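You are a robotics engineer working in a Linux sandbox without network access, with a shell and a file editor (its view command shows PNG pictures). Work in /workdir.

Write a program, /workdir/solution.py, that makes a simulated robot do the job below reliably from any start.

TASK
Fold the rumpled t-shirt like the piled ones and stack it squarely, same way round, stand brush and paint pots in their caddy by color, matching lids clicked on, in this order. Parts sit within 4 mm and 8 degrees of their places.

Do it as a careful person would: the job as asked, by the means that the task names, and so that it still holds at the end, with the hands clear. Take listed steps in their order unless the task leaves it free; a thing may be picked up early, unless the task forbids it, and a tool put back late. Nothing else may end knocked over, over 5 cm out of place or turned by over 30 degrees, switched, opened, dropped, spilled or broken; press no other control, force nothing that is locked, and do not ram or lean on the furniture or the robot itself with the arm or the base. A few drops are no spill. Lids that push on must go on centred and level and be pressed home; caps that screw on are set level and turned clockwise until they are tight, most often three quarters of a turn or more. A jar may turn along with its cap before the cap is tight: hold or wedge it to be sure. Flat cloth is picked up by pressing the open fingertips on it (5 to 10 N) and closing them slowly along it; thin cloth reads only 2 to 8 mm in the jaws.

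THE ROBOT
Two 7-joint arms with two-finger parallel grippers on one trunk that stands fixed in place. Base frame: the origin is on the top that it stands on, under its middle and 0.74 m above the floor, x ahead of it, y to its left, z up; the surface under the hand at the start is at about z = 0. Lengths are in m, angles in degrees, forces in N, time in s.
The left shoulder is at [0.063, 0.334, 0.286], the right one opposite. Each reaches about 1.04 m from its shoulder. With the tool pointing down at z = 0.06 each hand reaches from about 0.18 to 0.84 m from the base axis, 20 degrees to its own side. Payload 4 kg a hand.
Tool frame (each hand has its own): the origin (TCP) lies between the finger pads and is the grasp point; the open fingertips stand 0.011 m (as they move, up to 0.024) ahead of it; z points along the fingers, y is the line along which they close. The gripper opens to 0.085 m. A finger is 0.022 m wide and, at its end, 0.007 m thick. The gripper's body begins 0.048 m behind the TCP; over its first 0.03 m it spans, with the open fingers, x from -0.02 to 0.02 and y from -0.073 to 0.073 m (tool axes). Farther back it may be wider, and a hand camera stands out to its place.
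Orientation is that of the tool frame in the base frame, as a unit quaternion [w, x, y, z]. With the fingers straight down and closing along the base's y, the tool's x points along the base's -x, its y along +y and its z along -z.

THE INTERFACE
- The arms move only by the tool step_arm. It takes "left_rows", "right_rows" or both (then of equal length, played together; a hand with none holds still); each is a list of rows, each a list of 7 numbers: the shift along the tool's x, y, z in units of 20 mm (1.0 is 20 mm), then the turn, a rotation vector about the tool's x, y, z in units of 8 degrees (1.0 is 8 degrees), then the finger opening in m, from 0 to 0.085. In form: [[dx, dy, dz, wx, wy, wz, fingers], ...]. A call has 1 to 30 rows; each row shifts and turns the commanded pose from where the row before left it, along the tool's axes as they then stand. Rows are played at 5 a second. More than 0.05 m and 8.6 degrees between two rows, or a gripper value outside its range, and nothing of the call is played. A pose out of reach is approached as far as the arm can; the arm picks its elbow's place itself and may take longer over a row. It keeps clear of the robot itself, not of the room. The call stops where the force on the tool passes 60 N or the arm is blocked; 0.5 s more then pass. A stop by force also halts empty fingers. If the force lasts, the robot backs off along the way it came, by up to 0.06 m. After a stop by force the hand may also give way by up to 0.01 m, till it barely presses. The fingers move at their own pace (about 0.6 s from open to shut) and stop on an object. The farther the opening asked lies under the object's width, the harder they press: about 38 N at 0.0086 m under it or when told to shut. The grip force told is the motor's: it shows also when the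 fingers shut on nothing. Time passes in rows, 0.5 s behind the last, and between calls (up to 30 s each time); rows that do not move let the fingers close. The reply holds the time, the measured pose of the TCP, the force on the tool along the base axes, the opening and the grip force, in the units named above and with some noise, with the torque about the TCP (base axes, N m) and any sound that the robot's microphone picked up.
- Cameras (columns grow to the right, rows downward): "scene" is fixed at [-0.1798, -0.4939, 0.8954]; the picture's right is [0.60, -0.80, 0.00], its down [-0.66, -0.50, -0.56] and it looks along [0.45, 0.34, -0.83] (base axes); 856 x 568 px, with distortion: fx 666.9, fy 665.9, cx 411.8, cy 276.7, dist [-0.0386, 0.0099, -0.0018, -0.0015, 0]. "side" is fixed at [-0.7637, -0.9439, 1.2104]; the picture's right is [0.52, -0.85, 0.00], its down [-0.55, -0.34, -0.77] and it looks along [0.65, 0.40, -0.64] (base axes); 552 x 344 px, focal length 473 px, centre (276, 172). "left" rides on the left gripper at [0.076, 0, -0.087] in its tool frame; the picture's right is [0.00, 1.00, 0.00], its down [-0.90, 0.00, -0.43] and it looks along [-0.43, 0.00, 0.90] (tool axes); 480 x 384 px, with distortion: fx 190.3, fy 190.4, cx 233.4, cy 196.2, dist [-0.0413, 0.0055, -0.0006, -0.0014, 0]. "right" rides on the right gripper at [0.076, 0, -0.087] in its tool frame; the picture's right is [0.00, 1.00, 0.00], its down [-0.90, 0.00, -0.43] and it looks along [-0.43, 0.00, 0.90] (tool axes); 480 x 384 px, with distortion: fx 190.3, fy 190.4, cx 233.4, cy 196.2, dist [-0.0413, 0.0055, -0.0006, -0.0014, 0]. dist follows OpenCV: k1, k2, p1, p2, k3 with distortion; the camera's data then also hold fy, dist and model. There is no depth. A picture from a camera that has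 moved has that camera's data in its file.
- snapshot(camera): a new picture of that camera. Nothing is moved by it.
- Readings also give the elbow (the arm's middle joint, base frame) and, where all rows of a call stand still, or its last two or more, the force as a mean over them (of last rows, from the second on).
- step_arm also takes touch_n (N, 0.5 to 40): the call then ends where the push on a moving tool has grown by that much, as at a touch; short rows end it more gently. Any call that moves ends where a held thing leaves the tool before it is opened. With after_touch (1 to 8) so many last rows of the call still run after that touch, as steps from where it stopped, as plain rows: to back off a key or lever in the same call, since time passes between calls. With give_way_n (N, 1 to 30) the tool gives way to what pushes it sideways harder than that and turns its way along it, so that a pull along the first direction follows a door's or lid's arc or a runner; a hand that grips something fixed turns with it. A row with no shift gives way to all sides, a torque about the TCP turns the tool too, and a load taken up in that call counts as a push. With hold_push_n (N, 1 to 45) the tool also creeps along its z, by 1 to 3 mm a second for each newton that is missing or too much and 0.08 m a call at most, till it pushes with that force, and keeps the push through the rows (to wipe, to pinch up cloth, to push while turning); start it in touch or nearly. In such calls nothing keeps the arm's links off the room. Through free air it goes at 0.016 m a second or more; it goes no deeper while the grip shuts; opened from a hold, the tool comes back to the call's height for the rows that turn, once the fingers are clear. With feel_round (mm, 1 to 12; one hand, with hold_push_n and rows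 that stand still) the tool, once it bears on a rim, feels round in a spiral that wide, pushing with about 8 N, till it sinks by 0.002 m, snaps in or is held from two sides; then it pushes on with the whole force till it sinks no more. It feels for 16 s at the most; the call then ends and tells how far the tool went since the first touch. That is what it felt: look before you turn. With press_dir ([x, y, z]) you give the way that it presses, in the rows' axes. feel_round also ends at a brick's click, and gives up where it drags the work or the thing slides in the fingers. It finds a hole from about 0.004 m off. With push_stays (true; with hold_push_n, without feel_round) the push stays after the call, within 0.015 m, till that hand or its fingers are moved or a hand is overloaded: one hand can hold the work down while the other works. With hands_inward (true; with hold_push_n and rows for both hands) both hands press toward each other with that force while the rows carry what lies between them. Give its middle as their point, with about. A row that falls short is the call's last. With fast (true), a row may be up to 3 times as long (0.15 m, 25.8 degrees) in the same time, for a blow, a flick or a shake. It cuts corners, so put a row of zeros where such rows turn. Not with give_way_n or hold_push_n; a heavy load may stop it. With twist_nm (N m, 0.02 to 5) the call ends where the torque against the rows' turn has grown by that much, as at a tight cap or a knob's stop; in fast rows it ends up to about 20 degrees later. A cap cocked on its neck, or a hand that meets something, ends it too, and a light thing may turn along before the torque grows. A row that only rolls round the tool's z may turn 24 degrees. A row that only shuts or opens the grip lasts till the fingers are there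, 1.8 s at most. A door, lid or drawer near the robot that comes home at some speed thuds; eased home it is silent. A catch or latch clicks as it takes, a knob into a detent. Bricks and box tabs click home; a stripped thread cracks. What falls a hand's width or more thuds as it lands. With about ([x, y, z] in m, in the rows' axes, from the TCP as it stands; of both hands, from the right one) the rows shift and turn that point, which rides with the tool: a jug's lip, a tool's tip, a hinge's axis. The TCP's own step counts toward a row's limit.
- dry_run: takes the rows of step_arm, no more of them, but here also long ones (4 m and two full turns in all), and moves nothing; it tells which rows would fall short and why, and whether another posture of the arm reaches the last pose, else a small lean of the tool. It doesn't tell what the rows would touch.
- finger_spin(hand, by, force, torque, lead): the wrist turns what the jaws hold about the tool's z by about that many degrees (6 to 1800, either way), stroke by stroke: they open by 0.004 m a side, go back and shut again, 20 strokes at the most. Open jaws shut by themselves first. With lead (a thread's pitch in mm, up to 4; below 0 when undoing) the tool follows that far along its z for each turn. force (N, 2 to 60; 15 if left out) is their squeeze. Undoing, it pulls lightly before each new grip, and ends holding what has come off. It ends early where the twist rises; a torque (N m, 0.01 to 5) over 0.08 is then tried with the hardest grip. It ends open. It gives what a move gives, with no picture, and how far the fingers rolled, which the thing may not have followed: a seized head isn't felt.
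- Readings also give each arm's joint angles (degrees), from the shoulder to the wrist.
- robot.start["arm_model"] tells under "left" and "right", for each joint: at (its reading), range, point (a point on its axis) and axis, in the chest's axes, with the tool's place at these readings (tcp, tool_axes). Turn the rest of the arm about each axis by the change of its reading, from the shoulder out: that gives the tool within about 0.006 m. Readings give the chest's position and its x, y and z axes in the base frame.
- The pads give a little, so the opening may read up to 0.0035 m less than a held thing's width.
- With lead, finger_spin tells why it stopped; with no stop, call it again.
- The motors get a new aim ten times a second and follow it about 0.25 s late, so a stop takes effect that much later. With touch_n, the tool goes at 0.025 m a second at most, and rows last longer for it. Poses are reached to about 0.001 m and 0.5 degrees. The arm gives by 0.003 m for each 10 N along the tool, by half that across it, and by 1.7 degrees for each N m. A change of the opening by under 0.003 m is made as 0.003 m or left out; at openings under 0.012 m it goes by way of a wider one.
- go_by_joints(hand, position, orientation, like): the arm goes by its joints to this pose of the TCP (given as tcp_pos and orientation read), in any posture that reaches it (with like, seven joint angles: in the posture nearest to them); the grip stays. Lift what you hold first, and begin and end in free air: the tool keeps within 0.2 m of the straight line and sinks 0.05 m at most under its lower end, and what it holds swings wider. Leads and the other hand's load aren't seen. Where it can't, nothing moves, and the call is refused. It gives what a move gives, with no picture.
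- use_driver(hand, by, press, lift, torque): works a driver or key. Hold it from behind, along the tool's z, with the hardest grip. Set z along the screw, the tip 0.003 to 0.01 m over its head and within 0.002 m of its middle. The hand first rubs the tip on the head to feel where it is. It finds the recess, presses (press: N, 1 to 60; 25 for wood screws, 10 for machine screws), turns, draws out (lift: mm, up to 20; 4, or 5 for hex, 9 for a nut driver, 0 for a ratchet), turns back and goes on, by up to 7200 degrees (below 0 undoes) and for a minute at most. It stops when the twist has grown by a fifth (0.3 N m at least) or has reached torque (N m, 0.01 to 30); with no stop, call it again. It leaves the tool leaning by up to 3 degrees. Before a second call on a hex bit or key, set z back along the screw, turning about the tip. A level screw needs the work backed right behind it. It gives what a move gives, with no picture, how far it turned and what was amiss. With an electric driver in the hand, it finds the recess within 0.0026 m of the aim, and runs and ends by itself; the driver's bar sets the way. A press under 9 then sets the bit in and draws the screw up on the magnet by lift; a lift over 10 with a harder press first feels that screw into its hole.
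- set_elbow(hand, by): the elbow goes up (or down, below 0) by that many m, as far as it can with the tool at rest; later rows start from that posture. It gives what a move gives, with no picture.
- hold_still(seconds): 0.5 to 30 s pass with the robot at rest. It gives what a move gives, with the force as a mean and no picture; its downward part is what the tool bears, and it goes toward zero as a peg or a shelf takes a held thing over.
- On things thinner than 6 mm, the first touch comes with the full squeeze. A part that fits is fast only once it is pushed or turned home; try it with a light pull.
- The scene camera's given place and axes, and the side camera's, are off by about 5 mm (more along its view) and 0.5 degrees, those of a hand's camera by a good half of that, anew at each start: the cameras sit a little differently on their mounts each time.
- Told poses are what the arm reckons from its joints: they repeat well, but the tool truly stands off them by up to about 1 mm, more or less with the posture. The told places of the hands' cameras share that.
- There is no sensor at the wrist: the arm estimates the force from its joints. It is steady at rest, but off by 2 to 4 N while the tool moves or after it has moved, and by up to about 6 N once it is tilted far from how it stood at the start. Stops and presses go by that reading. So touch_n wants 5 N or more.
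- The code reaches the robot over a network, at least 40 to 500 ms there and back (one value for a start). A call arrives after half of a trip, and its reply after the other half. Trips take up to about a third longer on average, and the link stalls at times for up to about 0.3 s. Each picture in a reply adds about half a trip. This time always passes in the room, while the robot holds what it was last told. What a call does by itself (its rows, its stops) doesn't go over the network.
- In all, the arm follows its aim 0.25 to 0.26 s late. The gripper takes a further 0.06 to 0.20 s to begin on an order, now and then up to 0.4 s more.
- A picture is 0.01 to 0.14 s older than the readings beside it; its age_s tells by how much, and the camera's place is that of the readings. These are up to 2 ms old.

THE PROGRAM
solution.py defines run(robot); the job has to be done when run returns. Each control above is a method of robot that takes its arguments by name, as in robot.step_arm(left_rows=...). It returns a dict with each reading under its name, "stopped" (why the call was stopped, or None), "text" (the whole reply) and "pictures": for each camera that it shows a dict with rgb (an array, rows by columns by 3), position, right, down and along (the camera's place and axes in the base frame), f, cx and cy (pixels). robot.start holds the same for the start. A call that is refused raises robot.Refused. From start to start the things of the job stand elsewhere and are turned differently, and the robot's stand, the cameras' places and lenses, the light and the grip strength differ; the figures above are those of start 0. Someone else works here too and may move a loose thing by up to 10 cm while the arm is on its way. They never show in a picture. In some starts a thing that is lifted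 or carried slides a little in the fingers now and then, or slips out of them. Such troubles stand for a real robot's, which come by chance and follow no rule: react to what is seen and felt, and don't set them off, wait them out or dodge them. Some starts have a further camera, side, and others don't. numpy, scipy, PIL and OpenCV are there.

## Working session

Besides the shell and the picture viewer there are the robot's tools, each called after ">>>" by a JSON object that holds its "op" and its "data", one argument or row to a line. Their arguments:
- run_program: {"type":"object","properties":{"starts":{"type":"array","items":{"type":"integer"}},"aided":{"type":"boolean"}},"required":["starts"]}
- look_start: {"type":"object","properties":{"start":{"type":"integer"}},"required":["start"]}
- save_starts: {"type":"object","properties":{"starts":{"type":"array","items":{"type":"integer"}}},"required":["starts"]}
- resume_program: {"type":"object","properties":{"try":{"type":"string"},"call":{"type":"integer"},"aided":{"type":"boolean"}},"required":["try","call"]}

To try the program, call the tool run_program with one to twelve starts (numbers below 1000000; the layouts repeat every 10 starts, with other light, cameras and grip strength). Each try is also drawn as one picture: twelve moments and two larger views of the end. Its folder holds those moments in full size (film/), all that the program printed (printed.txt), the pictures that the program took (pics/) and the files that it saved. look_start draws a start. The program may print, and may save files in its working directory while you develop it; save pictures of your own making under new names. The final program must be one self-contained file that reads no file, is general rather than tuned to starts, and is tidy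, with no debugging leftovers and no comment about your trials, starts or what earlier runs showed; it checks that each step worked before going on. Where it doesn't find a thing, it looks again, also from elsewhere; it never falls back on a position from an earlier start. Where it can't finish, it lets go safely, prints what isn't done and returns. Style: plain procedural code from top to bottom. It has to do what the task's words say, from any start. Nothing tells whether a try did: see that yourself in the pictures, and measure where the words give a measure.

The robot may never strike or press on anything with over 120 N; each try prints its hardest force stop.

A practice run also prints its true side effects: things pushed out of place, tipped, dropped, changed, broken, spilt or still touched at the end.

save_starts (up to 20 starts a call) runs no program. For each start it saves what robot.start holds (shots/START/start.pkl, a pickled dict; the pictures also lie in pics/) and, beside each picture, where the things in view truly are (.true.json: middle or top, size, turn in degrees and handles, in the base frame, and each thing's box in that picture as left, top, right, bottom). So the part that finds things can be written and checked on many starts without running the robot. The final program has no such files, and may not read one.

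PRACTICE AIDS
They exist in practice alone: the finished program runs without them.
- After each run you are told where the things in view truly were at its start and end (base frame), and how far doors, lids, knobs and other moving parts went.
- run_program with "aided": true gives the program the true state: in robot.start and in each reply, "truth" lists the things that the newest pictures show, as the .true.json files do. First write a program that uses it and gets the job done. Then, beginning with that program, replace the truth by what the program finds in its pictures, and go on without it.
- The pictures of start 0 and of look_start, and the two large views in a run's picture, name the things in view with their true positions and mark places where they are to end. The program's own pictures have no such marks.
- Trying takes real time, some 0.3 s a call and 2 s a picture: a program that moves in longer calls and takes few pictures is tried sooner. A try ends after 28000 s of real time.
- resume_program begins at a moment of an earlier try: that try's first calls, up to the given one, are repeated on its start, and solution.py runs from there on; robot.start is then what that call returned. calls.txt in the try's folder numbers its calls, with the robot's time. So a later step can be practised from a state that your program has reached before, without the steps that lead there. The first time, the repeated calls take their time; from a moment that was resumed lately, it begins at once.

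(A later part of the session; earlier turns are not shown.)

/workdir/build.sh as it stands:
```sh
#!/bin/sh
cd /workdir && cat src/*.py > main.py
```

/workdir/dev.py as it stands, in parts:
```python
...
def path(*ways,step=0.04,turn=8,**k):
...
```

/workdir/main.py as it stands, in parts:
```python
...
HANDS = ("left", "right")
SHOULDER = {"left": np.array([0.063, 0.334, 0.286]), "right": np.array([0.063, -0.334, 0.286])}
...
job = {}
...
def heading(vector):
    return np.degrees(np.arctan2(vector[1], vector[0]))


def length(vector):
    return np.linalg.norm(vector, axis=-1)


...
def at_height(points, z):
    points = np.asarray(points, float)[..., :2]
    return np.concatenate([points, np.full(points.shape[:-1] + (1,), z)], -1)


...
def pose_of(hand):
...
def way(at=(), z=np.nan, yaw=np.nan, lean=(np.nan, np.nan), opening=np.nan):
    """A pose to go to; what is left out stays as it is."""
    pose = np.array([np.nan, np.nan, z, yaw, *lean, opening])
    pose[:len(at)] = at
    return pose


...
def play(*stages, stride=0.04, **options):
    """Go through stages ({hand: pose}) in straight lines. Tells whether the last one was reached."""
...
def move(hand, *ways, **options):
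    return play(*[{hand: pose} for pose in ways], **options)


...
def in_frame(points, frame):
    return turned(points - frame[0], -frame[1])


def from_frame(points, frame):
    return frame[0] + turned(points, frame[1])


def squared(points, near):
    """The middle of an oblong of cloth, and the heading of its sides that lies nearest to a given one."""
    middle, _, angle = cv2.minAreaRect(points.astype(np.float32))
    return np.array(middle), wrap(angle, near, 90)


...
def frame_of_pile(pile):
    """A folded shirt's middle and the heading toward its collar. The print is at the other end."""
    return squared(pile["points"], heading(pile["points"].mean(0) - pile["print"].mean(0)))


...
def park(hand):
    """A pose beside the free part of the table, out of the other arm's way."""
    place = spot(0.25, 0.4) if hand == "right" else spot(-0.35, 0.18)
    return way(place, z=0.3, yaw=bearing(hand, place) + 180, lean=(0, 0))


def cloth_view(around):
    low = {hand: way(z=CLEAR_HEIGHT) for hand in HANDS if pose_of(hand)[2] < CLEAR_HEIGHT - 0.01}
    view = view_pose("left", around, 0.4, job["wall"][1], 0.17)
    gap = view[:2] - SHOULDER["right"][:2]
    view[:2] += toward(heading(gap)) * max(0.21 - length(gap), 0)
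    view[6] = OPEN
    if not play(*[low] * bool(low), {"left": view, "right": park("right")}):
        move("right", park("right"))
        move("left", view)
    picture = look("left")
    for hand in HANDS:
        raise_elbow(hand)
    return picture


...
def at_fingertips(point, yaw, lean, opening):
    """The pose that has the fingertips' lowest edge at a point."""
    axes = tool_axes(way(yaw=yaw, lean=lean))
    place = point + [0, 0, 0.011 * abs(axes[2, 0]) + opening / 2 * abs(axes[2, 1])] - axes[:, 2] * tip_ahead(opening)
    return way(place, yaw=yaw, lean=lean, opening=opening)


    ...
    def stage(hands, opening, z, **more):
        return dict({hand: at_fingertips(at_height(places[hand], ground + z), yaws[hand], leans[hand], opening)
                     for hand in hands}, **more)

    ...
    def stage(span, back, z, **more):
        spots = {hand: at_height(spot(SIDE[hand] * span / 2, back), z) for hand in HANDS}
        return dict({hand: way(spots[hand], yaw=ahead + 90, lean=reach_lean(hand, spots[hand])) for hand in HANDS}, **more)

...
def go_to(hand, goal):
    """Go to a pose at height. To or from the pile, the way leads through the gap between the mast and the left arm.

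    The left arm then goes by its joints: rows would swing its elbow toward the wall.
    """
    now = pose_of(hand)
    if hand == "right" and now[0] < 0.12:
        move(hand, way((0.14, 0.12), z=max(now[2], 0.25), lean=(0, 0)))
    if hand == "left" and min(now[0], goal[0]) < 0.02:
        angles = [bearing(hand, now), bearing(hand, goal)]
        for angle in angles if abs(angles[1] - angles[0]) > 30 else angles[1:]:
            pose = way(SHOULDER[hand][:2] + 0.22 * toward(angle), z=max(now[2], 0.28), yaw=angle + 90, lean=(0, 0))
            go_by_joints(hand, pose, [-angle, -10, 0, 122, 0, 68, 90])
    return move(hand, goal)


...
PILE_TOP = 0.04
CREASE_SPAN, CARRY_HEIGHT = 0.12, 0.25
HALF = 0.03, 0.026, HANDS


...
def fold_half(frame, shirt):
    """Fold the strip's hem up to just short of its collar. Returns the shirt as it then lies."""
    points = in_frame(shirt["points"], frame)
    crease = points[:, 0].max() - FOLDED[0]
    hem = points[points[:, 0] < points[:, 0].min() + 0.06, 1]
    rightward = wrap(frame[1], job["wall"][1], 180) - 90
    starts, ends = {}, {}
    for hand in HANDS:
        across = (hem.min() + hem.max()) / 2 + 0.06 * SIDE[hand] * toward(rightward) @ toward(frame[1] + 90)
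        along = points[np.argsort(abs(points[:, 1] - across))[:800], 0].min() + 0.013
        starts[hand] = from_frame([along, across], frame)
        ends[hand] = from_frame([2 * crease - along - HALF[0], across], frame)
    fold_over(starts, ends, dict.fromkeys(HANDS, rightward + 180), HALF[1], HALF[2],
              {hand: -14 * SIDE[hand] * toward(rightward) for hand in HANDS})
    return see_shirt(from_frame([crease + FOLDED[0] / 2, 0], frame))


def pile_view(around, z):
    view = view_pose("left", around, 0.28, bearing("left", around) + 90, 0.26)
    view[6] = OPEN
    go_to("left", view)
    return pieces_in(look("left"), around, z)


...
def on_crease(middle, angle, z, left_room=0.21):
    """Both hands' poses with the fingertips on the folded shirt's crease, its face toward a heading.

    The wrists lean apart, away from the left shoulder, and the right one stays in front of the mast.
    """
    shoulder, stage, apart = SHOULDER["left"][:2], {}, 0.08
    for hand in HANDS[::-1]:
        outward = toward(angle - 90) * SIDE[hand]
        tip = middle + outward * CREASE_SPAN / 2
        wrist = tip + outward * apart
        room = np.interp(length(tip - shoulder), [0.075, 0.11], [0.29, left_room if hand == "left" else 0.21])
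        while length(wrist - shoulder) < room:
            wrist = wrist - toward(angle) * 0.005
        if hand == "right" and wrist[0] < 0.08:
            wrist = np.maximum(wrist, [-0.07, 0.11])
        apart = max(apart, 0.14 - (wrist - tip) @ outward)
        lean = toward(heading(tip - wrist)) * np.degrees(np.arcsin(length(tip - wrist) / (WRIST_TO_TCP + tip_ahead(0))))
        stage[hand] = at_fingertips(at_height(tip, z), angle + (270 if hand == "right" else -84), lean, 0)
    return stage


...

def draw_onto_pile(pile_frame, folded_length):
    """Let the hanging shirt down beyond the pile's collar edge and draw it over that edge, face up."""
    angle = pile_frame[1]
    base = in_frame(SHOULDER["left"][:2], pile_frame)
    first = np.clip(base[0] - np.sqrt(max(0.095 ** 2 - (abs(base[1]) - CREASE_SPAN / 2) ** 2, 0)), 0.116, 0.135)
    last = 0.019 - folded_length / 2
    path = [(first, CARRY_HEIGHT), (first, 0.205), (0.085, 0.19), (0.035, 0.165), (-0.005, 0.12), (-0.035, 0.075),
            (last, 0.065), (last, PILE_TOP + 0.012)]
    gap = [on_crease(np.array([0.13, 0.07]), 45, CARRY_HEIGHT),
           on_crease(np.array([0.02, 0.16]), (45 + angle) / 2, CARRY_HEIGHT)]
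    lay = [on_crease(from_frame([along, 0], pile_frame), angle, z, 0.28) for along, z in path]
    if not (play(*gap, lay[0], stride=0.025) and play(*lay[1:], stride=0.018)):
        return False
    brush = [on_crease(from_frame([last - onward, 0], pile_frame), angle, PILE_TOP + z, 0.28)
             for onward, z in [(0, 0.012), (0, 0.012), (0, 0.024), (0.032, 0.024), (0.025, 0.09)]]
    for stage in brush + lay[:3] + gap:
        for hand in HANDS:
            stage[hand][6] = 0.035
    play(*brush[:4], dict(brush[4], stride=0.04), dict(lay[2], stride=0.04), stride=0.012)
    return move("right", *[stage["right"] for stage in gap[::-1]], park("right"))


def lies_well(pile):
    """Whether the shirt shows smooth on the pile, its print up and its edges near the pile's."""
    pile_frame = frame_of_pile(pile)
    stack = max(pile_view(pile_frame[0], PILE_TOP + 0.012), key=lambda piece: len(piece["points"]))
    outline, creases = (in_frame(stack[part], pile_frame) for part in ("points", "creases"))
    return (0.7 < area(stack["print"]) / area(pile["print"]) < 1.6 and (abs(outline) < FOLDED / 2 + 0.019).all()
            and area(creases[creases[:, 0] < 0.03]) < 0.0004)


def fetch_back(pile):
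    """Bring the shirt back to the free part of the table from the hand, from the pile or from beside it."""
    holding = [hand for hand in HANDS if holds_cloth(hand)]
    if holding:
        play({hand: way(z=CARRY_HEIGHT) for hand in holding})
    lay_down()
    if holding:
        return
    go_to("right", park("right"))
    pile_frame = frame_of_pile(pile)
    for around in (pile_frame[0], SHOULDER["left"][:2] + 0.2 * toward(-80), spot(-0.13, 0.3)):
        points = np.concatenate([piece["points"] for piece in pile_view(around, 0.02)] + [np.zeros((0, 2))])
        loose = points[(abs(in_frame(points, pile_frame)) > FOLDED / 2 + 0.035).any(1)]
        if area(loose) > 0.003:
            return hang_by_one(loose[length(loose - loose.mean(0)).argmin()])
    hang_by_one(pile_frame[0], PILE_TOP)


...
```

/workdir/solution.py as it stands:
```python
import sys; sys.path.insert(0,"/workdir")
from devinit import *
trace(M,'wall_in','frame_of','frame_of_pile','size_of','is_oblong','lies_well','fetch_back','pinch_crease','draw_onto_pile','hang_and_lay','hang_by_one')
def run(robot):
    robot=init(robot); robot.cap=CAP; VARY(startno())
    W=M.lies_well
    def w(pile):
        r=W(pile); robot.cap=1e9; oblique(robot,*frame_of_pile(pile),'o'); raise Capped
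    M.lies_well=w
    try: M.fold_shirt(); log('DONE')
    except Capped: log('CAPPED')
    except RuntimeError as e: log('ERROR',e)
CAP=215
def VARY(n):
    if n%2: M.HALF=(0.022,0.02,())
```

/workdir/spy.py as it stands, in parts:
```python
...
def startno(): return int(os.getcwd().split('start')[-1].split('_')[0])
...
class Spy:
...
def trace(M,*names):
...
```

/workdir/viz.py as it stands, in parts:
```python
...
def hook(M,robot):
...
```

View /workdir/v/a.png

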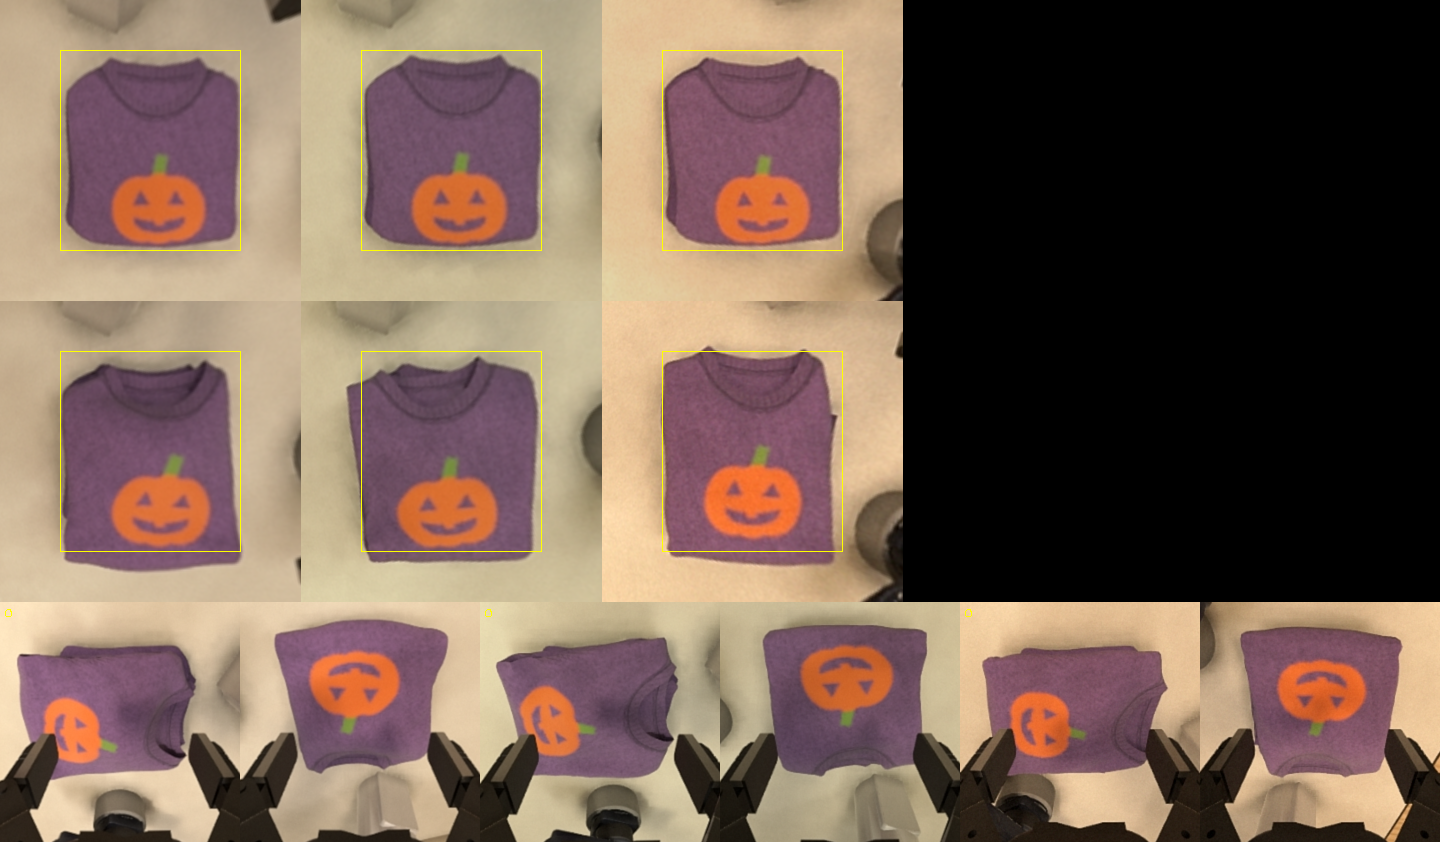

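```bash
cd /workdir; rm -rf src_old4; cp -r src src_old4; python - <<'EOF'
import re
p='src/b2_shirt_do.py'; s=open(p).read()
s=s.replace("HALF = 0.03, 0.026, HANDS\n","")
s=s.replace("2 * crease - along - HALF[0]","2 * crease - along - 0.03")
s=s.replace("HALF[1], HALF[2],","0.026, HANDS,")
s=s.replace("""        stage[hand] = at_fingertips(at_height(tip, z), angle + (270 if hand == "right" else -84), lean, 0)
""","""        stage[hand] = way(at_fingertips(at_height(tip, z), angle + (270 if hand == "right" else -84), lean, 0)[:6])
""")
a=s.index("def draw_onto_pile"); b=s.index("def lies_well")
s=s[:a]+'''def draw_onto_pile(pile_frame, folded_length):
    """Let the hanging shirt down beyond the pile's collar edge and draw it over that edge, face up.

    Whether that works or not, the hands come back round the mast the way they went.
    """
    def over_pile(path):
        return [on_crease(from_frame([along, 0], pile_frame), pile_frame[1], z, 0.28) for along, z in path]

    base = in_frame(SHOULDER["left"][:2], pile_frame)
    first = np.clip(base[0] - np.sqrt(max(0.095 ** 2 - (abs(base[1]) - CREASE_SPAN / 2) ** 2, 0)), 0.116, 0.135)
    last, low = 0.03 - folded_length / 2, PILE_TOP + 0.012
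    gap = [on_crease(np.array([0.13, 0.07]), 45, CARRY_HEIGHT),
           on_crease(np.array([0.02, 0.16]), (45 + pile_frame[1]) / 2, CARRY_HEIGHT), *over_pile([(first, CARRY_HEIGHT)])]
    draw = over_pile([(first, 0.205), (0.085, 0.19), (0.035, 0.165), (-0.005, 0.12)])
    laid = play(*gap, stride=0.025) and play(*draw, *over_pile([(-0.035, 0.075), (last, 0.065), (last, low)]), stride=0.018)
    if laid:
        brush = over_pile([(last, low + 0.012), (last - 0.032, low + 0.012), (last - 0.025, 0.12)])
        play(*[dict.fromkeys(HANDS, way(opening=0.035))] * 2, *brush[:2], dict(brush[2], stride=0.03), stride=0.012)
    reached = np.argmin([length((stage["right"] - pose_of("right"))[:3]) for stage in gap + draw])
    if not play(*(gap + draw)[reached::-1], stride=0.03) and pose_of("right")[0] < 0.05:
        raise RuntimeError("the right arm does not get back round the mast")
    return laid


'''+s[b:]
s=s.replace('''    pile_frame = frame_of_pile(pile)
    stack = max(pile_view(pile_frame[0], PILE_TOP + 0.012)''','''    pile_frame = frame_of_pile(pile)
    go_to("right", park("right"))
    stack = max(pile_view(pile_frame[0], PILE_TOP + 0.018)''')
s=s.replace("FOLDED / 2 + 0.019","FOLDED / 2 + 0.021")
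s=s.replace('''    if hand == "right" and now[0] < 0.12:
        move(hand, way((0.14, 0.12), z=max(now[2], 0.25), lean=(0, 0)))
''','')
s=s.replace('''    """Go to a pose at height. To or from the pile, the way leads through the gap between the mast and the left arm.

    The left arm then goes by its joints: rows would swing its elbow toward the wall.
    """''','''    """Go to a pose at height. To or from the pile the left arm goes by its joints, which keeps its elbow off the wall."""''')
s=s.replace('go_to("right", park("right"))','move("right", park("right"))')
open(p,'w').write(s)
p='src/b1_shirt_see.py'; s=open(p).read()
s=s.replace('''    """A folded shirt's middle and the heading toward its collar. The print is at the other end."""
    return squared(pile["points"], heading(pile["points"].mean(0) - pile["print"].mean(0)))''','''    """The pile's middle and the heading toward its collar. The print is at the other end, on the top shirt's middle line."""
    frame = squared(pile["points"], heading(pile["points"].mean(0) - pile["print"].mean(0)))
    return from_frame([0, in_frame(pile["print"], frame)[:, 1].mean() / 2], frame), frame[1]''')
open(p,'w').write(s)
EOF
./build.sh; cat > full.py <<'EOF'
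import sys; sys.path.insert(0,'/workdir')
from devinit import *
trace(M,'wall_in','frame_of','frame_of_pile','size_of','is_oblong','lies_well','fetch_back','pinch_crease','draw_onto_pile','hang_and_lay','hang_by_one','is_seated','after_slide','find_thing','take','target_for','calibrate_camera','put_back','press_lid')
def run(robot):
    robot=Spy(robot); viz.hook(M,robot); VARY(startno())
    M.run(robot)
EOF
cp full.py solution.py; cat >> solution.py <<'EOF'
def VARY(n): pass
EOF
cat > t15.py <<'EOF'
import main as M, numpy as np
from main import *
calls=[]
M.play=lambda *s,**k:(calls.append(s),True)[1]
M.pose_of=lambda h:np.array([-0.17,0,0.14,0,0,0,0])
job['wall']=(0.52,45)
print(draw_onto_pile((np.array([-0.16,0.075]),42.),0.195))
np.set_printoptions(precision=3,suppress=True,linewidth=200)
for c in calls:
  print()
  for st in c: print(st['left'],st['right'])
EOF
python t15.py
```

```text
True

[  0.081   0.114   0.276 -39.     15.972  -3.686     nan] [  0.177   0.023   0.276 315.     -9.79    9.79      nan]
[ -0.028   0.205   0.276 -40.5    16.514  -3.508     nan] [  0.065   0.112   0.276 313.5    -9.531  10.043     nan]
[ -0.107   0.212   0.276 -42.     18.385  -6.059     nan] [ -0.016   0.12    0.275 312.     -9.216   1.85      nan]

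[ -0.107   0.212   0.231 -42.     18.385  -6.059     nan] [ -0.016   0.12    0.23  312.     -9.216   1.85      nan]
[ -0.143   0.183   0.217 -42.     14.206 -15.778     nan] [ -0.053   0.089   0.215 312.     -9.222  -3.913     nan]
[ -0.181   0.151   0.192 -42.     17.318 -19.233     nan] [ -0.09    0.058   0.189 312.     -9.259  -9.715     nan]
[ -0.212   0.125   0.147 -42.     19.894 -22.094     nan] [ -0.12    0.033   0.144 312.     -9.32  -14.429     nan]
[ -0.234   0.105   0.102 -42.     19.894 -22.094     nan] [ -0.14    0.014   0.098 312.    -13.342 -18.117     nan]
[ -0.258   0.083   0.092 -42.     19.894 -22.094     nan] [ -0.163  -0.006   0.087 312.    -17.873 -22.295     nan]
[ -0.258   0.083   0.079 -42.     19.894 -22.094     nan] [ -0.163  -0.006   0.074 312.    -17.873 -22.295     nan]

[  nan   nan   nan   nan   nan   nan 0.035] [  nan   nan   nan   nan   nan   nan 0.035]
[  nan   nan   nan   nan   nan   nan 0.035] [  nan   nan   nan   nan   nan   nan 0.035]
[ -0.258   0.083   0.091 -42.     19.894 -22.094     nan] [ -0.163  -0.006   0.086 312.    -17.873 -22.295     nan]
[ -0.282   0.062   0.091 -42.     19.894 -22.094     nan] [ -0.185  -0.026   0.085 312.    -22.593 -26.676     nan]
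[ -0.277   0.067   0.147 -42.     19.894 -22.094     nan] [ -0.18   -0.021   0.141 312.    -21.533 -25.689     nan]

[ -0.212   0.125   0.147 -42.     19.894 -22.094     nan] [ -0.12    0.033   0.144 312.     -9.32  -14.429     nan]
[ -0.181   0.151   0.192 -42.     17.318 -19.233     nan] [ -0.09    0.058   0.189 312.     -9.259  -9.715     nan]
[ -0.143   0.183   0.217 -42.     14.206 -15.778     nan] [ -0.053   0.089   0.215 312.     -9.222  -3.913     nan]
[ -0.107   0.212   0.231 -42.     18.385  -6.059     nan] [ -0.016   0.12    0.23  312.     -9.216   1.85      nan]
[ -0.107   0.212   0.276 -42.     18.385  -6.059     nan] [ -0.016   0.12    0.275 312.     -9.216   1.85      nan]
[ -0.028   0.205   0.276 -40.5    16.514  -3.508     nan] [  0.065   0.112   0.276 313.5    -9.531  10.043     nan]
[  0.081   0.114   0.276 -39.     15.972  -3.686     nan] [  0.177   0.023   0.276 315.     -9.79    9.79      nan]
```

>>> {"op": "run_program", "data": {
  "starts": [90,91,92,93,94,95,96,97,98,99]
}}

```text
start 90: the program ran to its end; ended at 196 s after 65 calls; force stops 0; side effects: tee is still touched; picture: runs/039_start90/film.png
truly, at the start (base frame, m): purple t-shirt middle [0.14, -0.099, 0.032], its own corners (two of the hem, then the upper outer ends) [[0.094, -0.18, 0.004], [0.162, -0.13, 0.001], [0.242, -0.096, 0.003], [0.052, -0.063, 0.009]], the middle of its top edge [0.165, -0.012, 0.01], 22% lying open; orange paint pot middle [0.364, -0.435, 0.028], turned -45.0 degrees; black paint pot middle [0.415, -0.486, 0.028], turned -45.0 degrees; green paint pot middle [0.313, -0.384, 0.028], turned -45.0 degrees; stencil brush middle [0.272, -0.527, 0.042], turned -45.0 degrees; orange pot lid middle [0.37, -0.537, 0.012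], turned -45.0 degrees; black pot lid middle [0.262, -0.429, 0.012], turned -45.0 degrees; green pot lid middle [0.316, -0.483, 0.012], turned -45.0 degrees; paint board middle [0.357, -0.442, 0.003], turned -45.0 degrees; paint caddy middle [0.428, -0.371, 0.018], turned -45.0 degrees
truly, at the end (base frame, m): purple t-shirt middle [-0.038, 0.282, 0.049], its own corners (two of the hem, then the upper outer ends) [[-0.141, 0.283, 0.019], [-0.021, 0.249, 0.006], [0.005, 0.265, 0.013], [-0.099, 0.301, 0.009]], the middle of its top edge [0.012, 0.31, 0.004], 18% lying open; orange paint pot middle [0.364, -0.435, 0.028], turned -45.0 degrees; black paint pot middle [0.415, -0.486, 0.028], turned -45.0 degrees; green paint pot middle [0.313, -0.384, 0.028], turned -45.0 degrees; stencil brush middle [0.272, -0.527, 0.042], turned -45.0 degrees; orange pot lid middle [0.37, -0.537, 0.012], turned -45.0 degrees; black pot lid middle [0.262, -0.429, 0.012], turned -45.0 degrees; green pot lid middle [0.316, -0.483, 0.012], turned -45.0 degrees; folded purple t-shirt middle [-0.109, 0.174, 0.03], turned -25.0 degrees; folded purple t-shirt middle [-0.114, 0.183, 0.01], turned -28.0 degrees; red tape gun middle [-0.253, 0.499, 0.029], turned 55.0 degrees
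Stopped: the right arm does not get back round the mast. Not done: fold the shirt and stack it; stand the brush and the pots in the caddy; click the lids on.

start 91: the program ran to its end; ended at 915 s after 379 calls; force stops 0; side effects: none; picture: runs/039_start91/film.png
truly, at the start (base frame, m): purple t-shirt middle [0.104, -0.134, 0.032], its own corners (two of the hem, then the upper outer ends) [[0.059, -0.216, 0.004], [0.127, -0.165, 0.001], [0.207, -0.132, 0.003], [0.017, -0.099, 0.009]], the middle of its top edge [0.129, -0.047, 0.01], 22% lying open; orange paint pot middle [0.329, -0.47, 0.028], turned -45.0 degrees; black paint pot middle [0.38, -0.521, 0.028], turned -45.0 degrees; green paint pot middle [0.278, -0.419, 0.028], turned -45.0 degrees; stencil brush middle [0.237, -0.562, 0.042], turned -45.0 degrees; orange pot lid middle [0.334, -0.572, 0.012], turned -45.0 degrees; black pot lid middle [0.227, -0.465, 0.012], turned -45.0 degrees; green pot lid middle [0.281, -0.518, 0.012], turned -45.0 degrees; paint board middle [0.322, -0.477, 0.003], turned -45.0 degrees; paint caddy middle [0.392, -0.407, 0.018], turned -45.0 degrees
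truly, at the end (base frame, m): purple t-shirt middle [-0.199, 0.045, 0.056], its own corners (two of the hem, then the upper outer ends) [[-0.186, 0.13, 0.048], [-0.095, 0.043, 0.058], [-0.159, 0.03, 0.049], [-0.161, 0.074, 0.057]], the middle of its top edge [-0.106, 0.078, 0.045], 28% lying open; orange paint pot middle [0.344, -0.35, 0.034], turned -47.0 degrees; black paint pot middle [0.384, -0.389, 0.034], turned -45.0 degrees; green paint pot middle [0.423, -0.43, 0.034], turned -45.0 degrees; stencil brush middle [0.458, -0.463, 0.046], turned -32.0 degrees; orange pot lid middle [0.344, -0.35, 0.055], turned -47.0 degrees; black pot lid middle [0.384, -0.389, 0.055], turned -46.0 degrees; green pot lid middle [0.423, -0.43, 0.055], turned -46.0 degrees; paint caddy middle [0.393, -0.407, 0.018], turned -45.0 degrees; paint board middle [0.322, -0.477, 0.003], turned -45.0 degrees; folded purple t-shirt middle [-0.186, 0.067, 0.03], turned -49.0 degrees; folded purple t-shirt middle [-0.185, 0.074, 0.01], turned -51.0 degrees

start 92: the program ran to its end; ended at 392 s after 194 calls; force stops 0; side effects: none; picture: runs/039_start92/film.png
truly, at the start (base frame, m): purple t-shirt middle [0.069, -0.169, 0.032], its own corners (two of the hem, then the upper outer ends) [[0.023, -0.251, 0.004], [0.091, -0.201, 0.001], [0.172, -0.167, 0.003], [-0.018, -0.134, 0.009]], the middle of its top edge [0.094, -0.082, 0.01], 22% lying open; orange paint pot middle [0.293, -0.506, 0.028], turned -45.0 degrees; black paint pot middle [0.344, -0.556, 0.028], turned -45.0 degrees; green paint pot middle [0.243, -0.455, 0.028], turned -45.0 degrees; stencil brush middle [0.202, -0.598, 0.042], turned -45.0 degrees; orange pot lid middle [0.299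, -0.607, 0.012], turned -45.0 degrees; black pot lid middle [0.192, -0.5, 0.012], turned -45.0 degrees; green pot lid middle [0.245, -0.554, 0.012], turned -45.0 degrees; orange napkin middle [0.666, -0.219, 0.014], its own corners [[0.731, -0.228, 0.001], [0.711, -0.136, 0.004], [0.562, -0.237, 0.001], [0.702, -0.329, 0.001]], 34% lying open; paint board middle [0.286, -0.513, 0.003], turned -45.0 degrees
truly, at the end (base frame, m): purple t-shirt middle [-0.112, 0.211, 0.056], its own corners (two of the hem, then the upper outer ends) [[-0.056, 0.294, 0.052], [-0.025, 0.189, 0.053], [-0.074, 0.198, 0.049], [-0.123, 0.243, 0.061]], the middle of its top edge [-0.029, 0.265, 0.046], 27% lying open; orange paint pot middle [0.309, -0.385, 0.034], turned -46.0 degrees; black paint pot middle [0.348, -0.424, 0.034], turned -45.0 degrees; green paint pot middle [0.388, -0.464, 0.034], turned -46.0 degrees; stencil brush middle [0.423, -0.499, 0.046], turned -25.0 degrees; orange pot lid middle [0.309, -0.385, 0.055], turned -40.0 degrees; black pot lid middle [0.348, -0.424, 0.055], turned -36.0 degrees; green pot lid middle [0.388, -0.464, 0.055], turned -38.0 degrees; paint caddy middle [0.358, -0.442, 0.018], turned -45.0 degrees; paint board middle [0.287, -0.513, 0.003], turned -45.0 degrees; folded purple t-shirt middle [-0.094, 0.21, 0.03], turned -65.0 degrees; folded purple t-shirt middle [-0.094, 0.214, 0.01], turned -68.0 degrees; red tape gun middle [-0.323, 0.428, 0.029], turned 55.0 degrees

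start 93: the program ran to its end; ended at 368 s after 186 calls; force stops 0; side effects: none; picture: runs/039_start93/film.png
truly, at the start (base frame, m): purple t-shirt middle [0.14, -0.169, 0.032], its own corners (two of the hem, then the upper outer ends) [[0.094, -0.251, 0.004], [0.162, -0.201, 0.001], [0.242, -0.167, 0.003], [0.052, -0.134, 0.009]], the middle of its top edge [0.165, -0.082, 0.01], 22% lying open; orange paint pot middle [0.364, -0.506, 0.028], turned -45.0 degrees; black paint pot middle [0.415, -0.556, 0.028], turned -45.0 degrees; green paint pot middle [0.313, -0.455, 0.028], turned -45.0 degrees; stencil brush middle [0.272, -0.598, 0.042], turned -45.0 degrees; orange pot lid middle [0.37, -0.607, 0.012], turned -45.0 degrees; black pot lid middle [0.262, -0.5, 0.012], turned -45.0 degrees; green pot lid middle [0.316, -0.554, 0.012], turned -45.0 degrees; paint caddy middle [0.428, -0.442, 0.018], turned -45.0 degrees; paint board middle [0.357, -0.513, 0.003], turned -45.0 degrees
truly, at the end (base frame, m): purple t-shirt middle [-0.174, 0.058, 0.055], its own corners (two of the hem, then the upper outer ends) [[-0.15, 0.143, 0.045], [-0.109, 0.09, 0.047], [-0.131, 0.028, 0.052], [-0.161, 0.067, 0.068]], the middle of its top edge [-0.087, 0.124, 0.042], 29% lying open; orange paint pot middle [0.378, -0.385, 0.034], turned -46.0 degrees; black paint pot middle [0.417, -0.424, 0.034], turned -44.0 degrees; green paint pot middle [0.458, -0.464, 0.034], turned -47.0 degrees; stencil brush middle [0.492, -0.498, 0.046], turned -36.0 degrees; orange pot lid middle [0.378, -0.385, 0.055], turned -49.0 degrees; black pot lid middle [0.417, -0.424, 0.055], turned -49.0 degrees; green pot lid middle [0.458, -0.464, 0.055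], turned -48.0 degrees; paint caddy middle [0.428, -0.442, 0.018], turned -45.0 degrees; paint board middle [0.357, -0.513, 0.003], turned -45.0 degrees; folded purple t-shirt middle [-0.159, 0.073, 0.03], turned -47.0 degrees; folded purple t-shirt middle [-0.158, 0.08, 0.01], turned -50.0 degrees; red tape gun middle [-0.253, 0.428, 0.029], turned 55.0 degrees

start 94: the program ran to its end; ended at 420 s after 186 calls; force stops 0; side effects: none; picture: runs/039_start94/film.png
truly, at the start (base frame, m): purple t-shirt middle [0.14, -0.169, 0.032], its own corners (two of the hem, then the upper outer ends) [[0.094, -0.251, 0.004], [0.162, -0.201, 0.001], [0.242, -0.167, 0.003], [0.052, -0.134, 0.009]], the middle of its top edge [0.165, -0.082, 0.01], 22% lying open; orange paint pot middle [0.364, -0.506, 0.028], turned -45.0 degrees; black paint pot middle [0.415, -0.556, 0.028], turned -45.0 degrees; green paint pot middle [0.313, -0.455, 0.028], turned -45.0 degrees; stencil brush middle [0.272, -0.598, 0.042], turned -45.0 degrees; orange pot lid middle [0.37, -0.607, 0.012], turned -45.0 degrees; black pot lid middle [0.262, -0.5, 0.012], turned -45.0 degrees; green pot lid middle [0.316, -0.554, 0.012], turned -45.0 degrees; paint caddy middle [0.428, -0.442, 0.018], turned -45.0 degrees; paint board middle [0.357, -0.513, 0.003], turned -45.0 degrees
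truly, at the end (base frame, m): purple t-shirt middle [-0.079, 0.18, 0.054], its own corners (two of the hem, then the upper outer ends) [[-0.035, 0.26, 0.053], [-0.006, 0.207, 0.055], [-0.03, 0.149, 0.051], [-0.082, 0.181, 0.063]], the middle of its top edge [-0.004, 0.249, 0.044], 29% lying open; orange paint pot middle [0.382, -0.385, 0.034], turned -45.0 degrees; black paint pot middle [0.422, -0.425, 0.034], turned -45.0 degrees; green paint pot middle [0.461, -0.465, 0.034], turned -46.0 degrees; stencil brush middle [0.495, -0.499, 0.046], turned -36.0 degrees; orange pot lid middle [0.382, -0.385, 0.055], turned -45.0 degrees; black pot lid middle [0.422, -0.425, 0.055], turned -45.0 degrees; green pot lid middle [0.461, -0.465, 0.055], turned -45.0 degrees; paint caddy middle [0.431, -0.443, 0.018], turned -45.0 degrees; paint board middle [0.358, -0.513, 0.003], turned -45.0 degrees; folded purple t-shirt middle [-0.064, 0.188, 0.03], turned -52.0 degrees; folded purple t-shirt middle [-0.063, 0.194, 0.01], turned -54.0 degrees; red tape gun middle [-0.253, 0.428, 0.029], turned 55.0 degrees
truly, parts that move: brown carton right bottom flap turns from 90 (shut) to 0 (open) degrees: -0 at the start, -0 to -0 on the way, -0 at the end; brown carton right wall turns from 90 (shut) to 0 (open) degrees: 2 at the start, 2 to 2 on the way, 2 at the end

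start 95: the program ran to its end; ended at 360 s after 188 calls; force stops 0; side effects: none; picture: runs/039_start95/film.png
truly, at the start (base frame, m): purple t-shirt middle [0.14, -0.099, 0.032], its own corners (two of the hem, then the upper outer ends) [[0.094, -0.18, 0.004], [0.162, -0.13, 0.001], [0.242, -0.096, 0.003], [0.052, -0.063, 0.009]], the middle of its top edge [0.165, -0.012, 0.01], 22% lying open; orange paint pot middle [0.364, -0.435, 0.028], turned -45.0 degrees; black paint pot middle [0.415, -0.486, 0.028], turned -45.0 degrees; green paint pot middle [0.313, -0.384, 0.028], turned -45.0 degrees; stencil brush middle [0.272, -0.527, 0.042], turned -45.0 degrees; orange pot lid middle [0.37, -0.537, 0.012], turned -45.0 degrees; black pot lid middle [0.262, -0.429, 0.012], turned -45.0 degrees; green pot lid middle [0.316, -0.483, 0.012], turned -45.0 degrees; paint caddy middle [0.428, -0.371, 0.018], turned -45.0 degrees; paint board middle [0.357, -0.442, 0.003], turned -45.0 degrees
truly, at the end (base frame, m): purple t-shirt middle [-0.115, 0.19, 0.055], its own corners (two of the hem, then the upper outer ends) [[-0.05, 0.262, 0.059], [-0.031, 0.174, 0.047], [-0.061, 0.177, 0.057], [-0.121, 0.193, 0.057]], the middle of its top edge [-0.03, 0.253, 0.056], 27% lying open; orange paint pot middle [0.382, -0.313, 0.034], turned -43.0 degrees; black paint pot middle [0.421, -0.353, 0.034], turned -44.0 degrees; green paint pot middle [0.46, -0.392, 0.034], turned -43.0 degrees; stencil brush middle [0.494, -0.428, 0.046], turned -36.0 degrees; orange pot lid middle [0.382, -0.313, 0.055], turned -41.0 degrees; black pot lid middle [0.421, -0.353, 0.055], turned -42.0 degrees; green pot lid middle [0.46, -0.392, 0.055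], turned -41.0 degrees; paint caddy middle [0.43, -0.371, 0.018], turned -45.0 degrees; paint board middle [0.358, -0.442, 0.003], turned -45.0 degrees; folded purple t-shirt middle [-0.093, 0.192, 0.03], turned -69.0 degrees; folded purple t-shirt middle [-0.092, 0.195, 0.01], turned -72.0 degrees; red tape gun middle [-0.253, 0.499, 0.029], turned 55.0 degrees; orange napkin middle [0.737, -0.148, 0.014], its own corners [[0.801, -0.157, 0.001], [0.782, -0.065, 0.004], [0.633, -0.166, 0.001], [0.773, -0.258, 0.001]], 34% lying open

start 96: the program ran to its end; ended at 378 s after 185 calls; force stops 0; side effects: none; picture: runs/039_start96/film.png
truly, at the start (base frame, m): purple t-shirt middle [0.175, -0.134, 0.032], its own corners (two of the hem, then the upper outer ends) [[0.129, -0.216, 0.004], [0.197, -0.165, 0.001], [0.278, -0.132, 0.003], [0.088, -0.099, 0.009]], the middle of its top edge [0.2, -0.047, 0.01], 22% lying open; orange paint pot middle [0.4, -0.47, 0.028], turned -45.0 degrees; black paint pot middle [0.45, -0.521, 0.028], turned -45.0 degrees; green paint pot middle [0.349, -0.419, 0.028], turned -45.0 degrees; stencil brush middle [0.308, -0.562, 0.042], turned -45.0 degrees; orange pot lid middle [0.405, -0.572, 0.012], turned -45.0 degrees; black pot lid middle [0.298, -0.465, 0.012], turned -45.0 degrees; green pot lid middle [0.351, -0.518, 0.012], turned -45.0 degrees; paint board middle [0.392, -0.477, 0.003], turned -45.0 degrees; paint caddy middle [0.463, -0.407, 0.018], turned -45.0 degrees
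truly, at the end (base frame, m): purple t-shirt middle [-0.107, 0.165, 0.054], its own corners (two of the hem, then the upper outer ends) [[-0.106, 0.267, 0.048], [-0.027, 0.19, 0.049], [-0.054, 0.156, 0.049], [-0.115, 0.18, 0.052]], the middle of its top edge [-0.047, 0.256, 0.042], 30% lying open; orange paint pot middle [0.414, -0.349, 0.034], turned -46.0 degrees; black paint pot middle [0.453, -0.39, 0.034], turned -45.0 degrees; green paint pot middle [0.493, -0.429, 0.034], turned -45.0 degrees; stencil brush middle [0.527, -0.464, 0.046], turned -42.0 degrees; orange pot lid middle [0.414, -0.349, 0.055], turned -44.0 degrees; black pot lid middle [0.453, -0.39, 0.055], turned -45.0 degrees; green pot lid middle [0.493, -0.429, 0.055], turned -45.0 degrees; paint caddy middle [0.463, -0.407, 0.018], turned -45.0 degrees; paint board middle [0.393, -0.477, 0.003], turned -45.0 degrees; folded purple t-shirt middle [-0.097, 0.174, 0.03], turned -37.0 degrees; folded purple t-shirt middle [-0.1, 0.184, 0.01], turned -39.0 degrees; red tape gun middle [-0.217, 0.463, 0.029], turned 55.0 degrees

start 97: the program ran to its end; ended at 398 s after 184 calls; force stops 0; side effects: none; picture: runs/039_start97/film.png
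truly, at the start (base frame, m): purple t-shirt middle [0.069, -0.169, 0.032], its own corners (two of the hem, then the upper outer ends) [[0.023, -0.251, 0.004], [0.091, -0.201, 0.001], [0.172, -0.167, 0.003], [-0.018, -0.134, 0.009]], the middle of its top edge [0.094, -0.082, 0.01], 22% lying open; orange paint pot middle [0.293, -0.506, 0.028], turned -45.0 degrees; black paint pot middle [0.344, -0.556, 0.028], turned -45.0 degrees; green paint pot middle [0.243, -0.455, 0.028], turned -45.0 degrees; stencil brush middle [0.202, -0.598, 0.042], turned -45.0 degrees; orange pot lid middle [0.299, -0.607, 0.012], turned -45.0 degrees; black pot lid middle [0.192, -0.5, 0.012], turned -45.0 degrees; green pot lid middle [0.245, -0.554, 0.012], turned -45.0 degrees; paint board middle [0.286, -0.513, 0.003], turned -45.0 degrees
truly, at the end (base frame, m): purple t-shirt middle [-0.136, 0.12, 0.053], its own corners (two of the hem, then the upper outer ends) [[-0.133, 0.225, 0.046], [-0.061, 0.172, 0.049], [-0.078, 0.128, 0.05], [-0.156, 0.152, 0.049]], the middle of its top edge [-0.083, 0.202, 0.042], 27% lying open; orange paint pot middle [0.308, -0.386, 0.034], turned -45.0 degrees; black paint pot middle [0.347, -0.426, 0.034], turned -45.0 degrees; green paint pot middle [0.387, -0.465, 0.034], turned -45.0 degrees; stencil brush middle [0.422, -0.499, 0.046], turned -24.0 degrees; orange pot lid middle [0.308, -0.386, 0.055], turned -39.0 degrees; black pot lid middle [0.347, -0.426, 0.055], turned -36.0 degrees; green pot lid middle [0.387, -0.465, 0.055], turned -38.0 degrees; paint caddy middle [0.357, -0.443, 0.018], turned -45.0 degrees; paint board middle [0.287, -0.513, 0.003], turned -45.0 degrees; folded purple t-shirt middle [-0.121, 0.128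, 0.03], turned -36.0 degrees; folded purple t-shirt middle [-0.124, 0.138, 0.01], turned -39.0 degrees; red tape gun middle [-0.323, 0.428, 0.029], turned 55.0 degrees

start 98: the program ran to its end; ended at 185 s after 59 calls; force stops 0; side effects: none; picture: runs/039_start98/film.png
truly, at the start (base frame, m): purple t-shirt middle [0.14, -0.099, 0.032], its own corners (two of the hem, then the upper outer ends) [[0.094, -0.18, 0.004], [0.162, -0.13, 0.001], [0.242, -0.096, 0.003], [0.052, -0.063, 0.009]], the middle of its top edge [0.165, -0.012, 0.01], 22% lying open; orange paint pot middle [0.364, -0.435, 0.028], turned -45.0 degrees; black paint pot middle [0.415, -0.486, 0.028], turned -45.0 degrees; green paint pot middle [0.313, -0.384, 0.028], turned -45.0 degrees; stencil brush middle [0.272, -0.527, 0.042], turned -45.0 degrees; orange pot lid middle [0.37, -0.537, 0.012], turned -45.0 degrees; black pot lid middle [0.262, -0.429, 0.012], turned -45.0 degrees; green pot lid middle [0.316, -0.483, 0.012], turned -45.0 degrees; paint board middle [0.357, -0.442, 0.003], turned -45.0 degrees; paint caddy middle [0.428, -0.371, 0.018], turned -45.0 degrees; orange napkin middle [0.737, -0.148, 0.014], its own corners [[0.801, -0.157, 0.001], [0.782, -0.065, 0.004], [0.633, -0.167, 0.001], [0.773, -0.258, 0.001]], 34% lying open
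truly, at the end (base frame, m): purple t-shirt middle [-0.11, 0.166, 0.055], its own corners (two of the hem, then the upper outer ends) [[-0.118, 0.247, 0.051], [-0.046, 0.204, 0.055], [-0.038, 0.186, 0.053], [-0.125, 0.196, 0.05]], the middle of its top edge [-0.041, 0.246, 0.042], 30% lying open; orange paint pot middle [0.364, -0.435, 0.028], turned -45.0 degrees; black paint pot middle [0.415, -0.486, 0.028], turned -45.0 degrees; green paint pot middle [0.313, -0.384, 0.028], turned -45.0 degrees; stencil brush middle [0.272, -0.527, 0.042], turned -45.0 degrees; orange pot lid middle [0.37, -0.537, 0.012], turned -45.0 degrees; black pot lid middle [0.262, -0.429, 0.012], turned -45.0 degrees; green pot lid middle [0.316, -0.483, 0.012], turned -45.0 degrees; folded purple t-shirt middle [-0.1, 0.181, 0.03], turned -31.0 degrees; folded purple t-shirt middle [-0.104, 0.191, 0.01], turned -34.0 degrees; red tape gun middle [-0.253, 0.499, 0.029], turned 55.0 degrees
Stopped: the right arm does not get back round the mast. Not done: fold the shirt and stack it; stand the brush and the pots in the caddy; click the lids on.

start 99: the program ran to its end; ended at 352 s after 190 calls; force stops 0; side effects: none; picture: runs/039_start99/film.png
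truly, at the start (base frame, m): purple t-shirt middle [0.069, -0.169, 0.032], its own corners (two of the hem, then the upper outer ends) [[0.023, -0.251, 0.004], [0.091, -0.201, 0.001], [0.172, -0.167, 0.003], [-0.018, -0.134, 0.009]], the middle of its top edge [0.094, -0.082, 0.01], 22% lying open; orange paint pot middle [0.293, -0.506, 0.028], turned -45.0 degrees; black paint pot middle [0.344, -0.556, 0.028], turned -45.0 degrees; green paint pot middle [0.243, -0.455, 0.028], turned -45.0 degrees; stencil brush middle [0.202, -0.598, 0.042], turned -45.0 degrees; orange pot lid middle [0.299, -0.607, 0.012], turned -45.0 degrees; black pot lid middle [0.192, -0.5, 0.012], turned -45.0 degrees; green pot lid middle [0.245, -0.554, 0.012], turned -45.0 degrees; paint board middle [0.286, -0.513, 0.003], turned -45.0 degrees
truly, at the end (base frame, m): purple t-shirt middle [-0.119, 0.181, 0.054], its own corners (two of the hem, then the upper outer ends) [[-0.105, 0.303, 0.047], [-0.027, 0.204, 0.049], [-0.107, 0.192, 0.061], [-0.138, 0.216, 0.052]], the middle of its top edge [-0.055, 0.254, 0.043], 28% lying open; orange paint pot middle [0.31, -0.384, 0.034], turned -45.0 degrees; black paint pot middle [0.349, -0.423, 0.034], turned -45.0 degrees; green paint pot middle [0.389, -0.463, 0.034], turned -46.0 degrees; stencil brush middle [0.423, -0.499, 0.046], turned -26.0 degrees; orange pot lid middle [0.31, -0.384, 0.055], turned -38.0 degrees; black pot lid middle [0.349, -0.423, 0.055], turned -36.0 degrees; green pot lid middle [0.389, -0.463, 0.055], turned -38.0 degrees; paint caddy middle [0.358, -0.442, 0.018], turned -45.0 degrees; paint board middle [0.287, -0.513, 0.003], turned -45.0 degrees; folded purple t-shirt middle [-0.097, 0.186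, 0.03], turned -47.0 degrees; folded purple t-shirt middle [-0.096, 0.193, 0.01], turned -50.0 degrees; red tape gun middle [-0.323, 0.428, 0.029], turned 55.0 degrees
```

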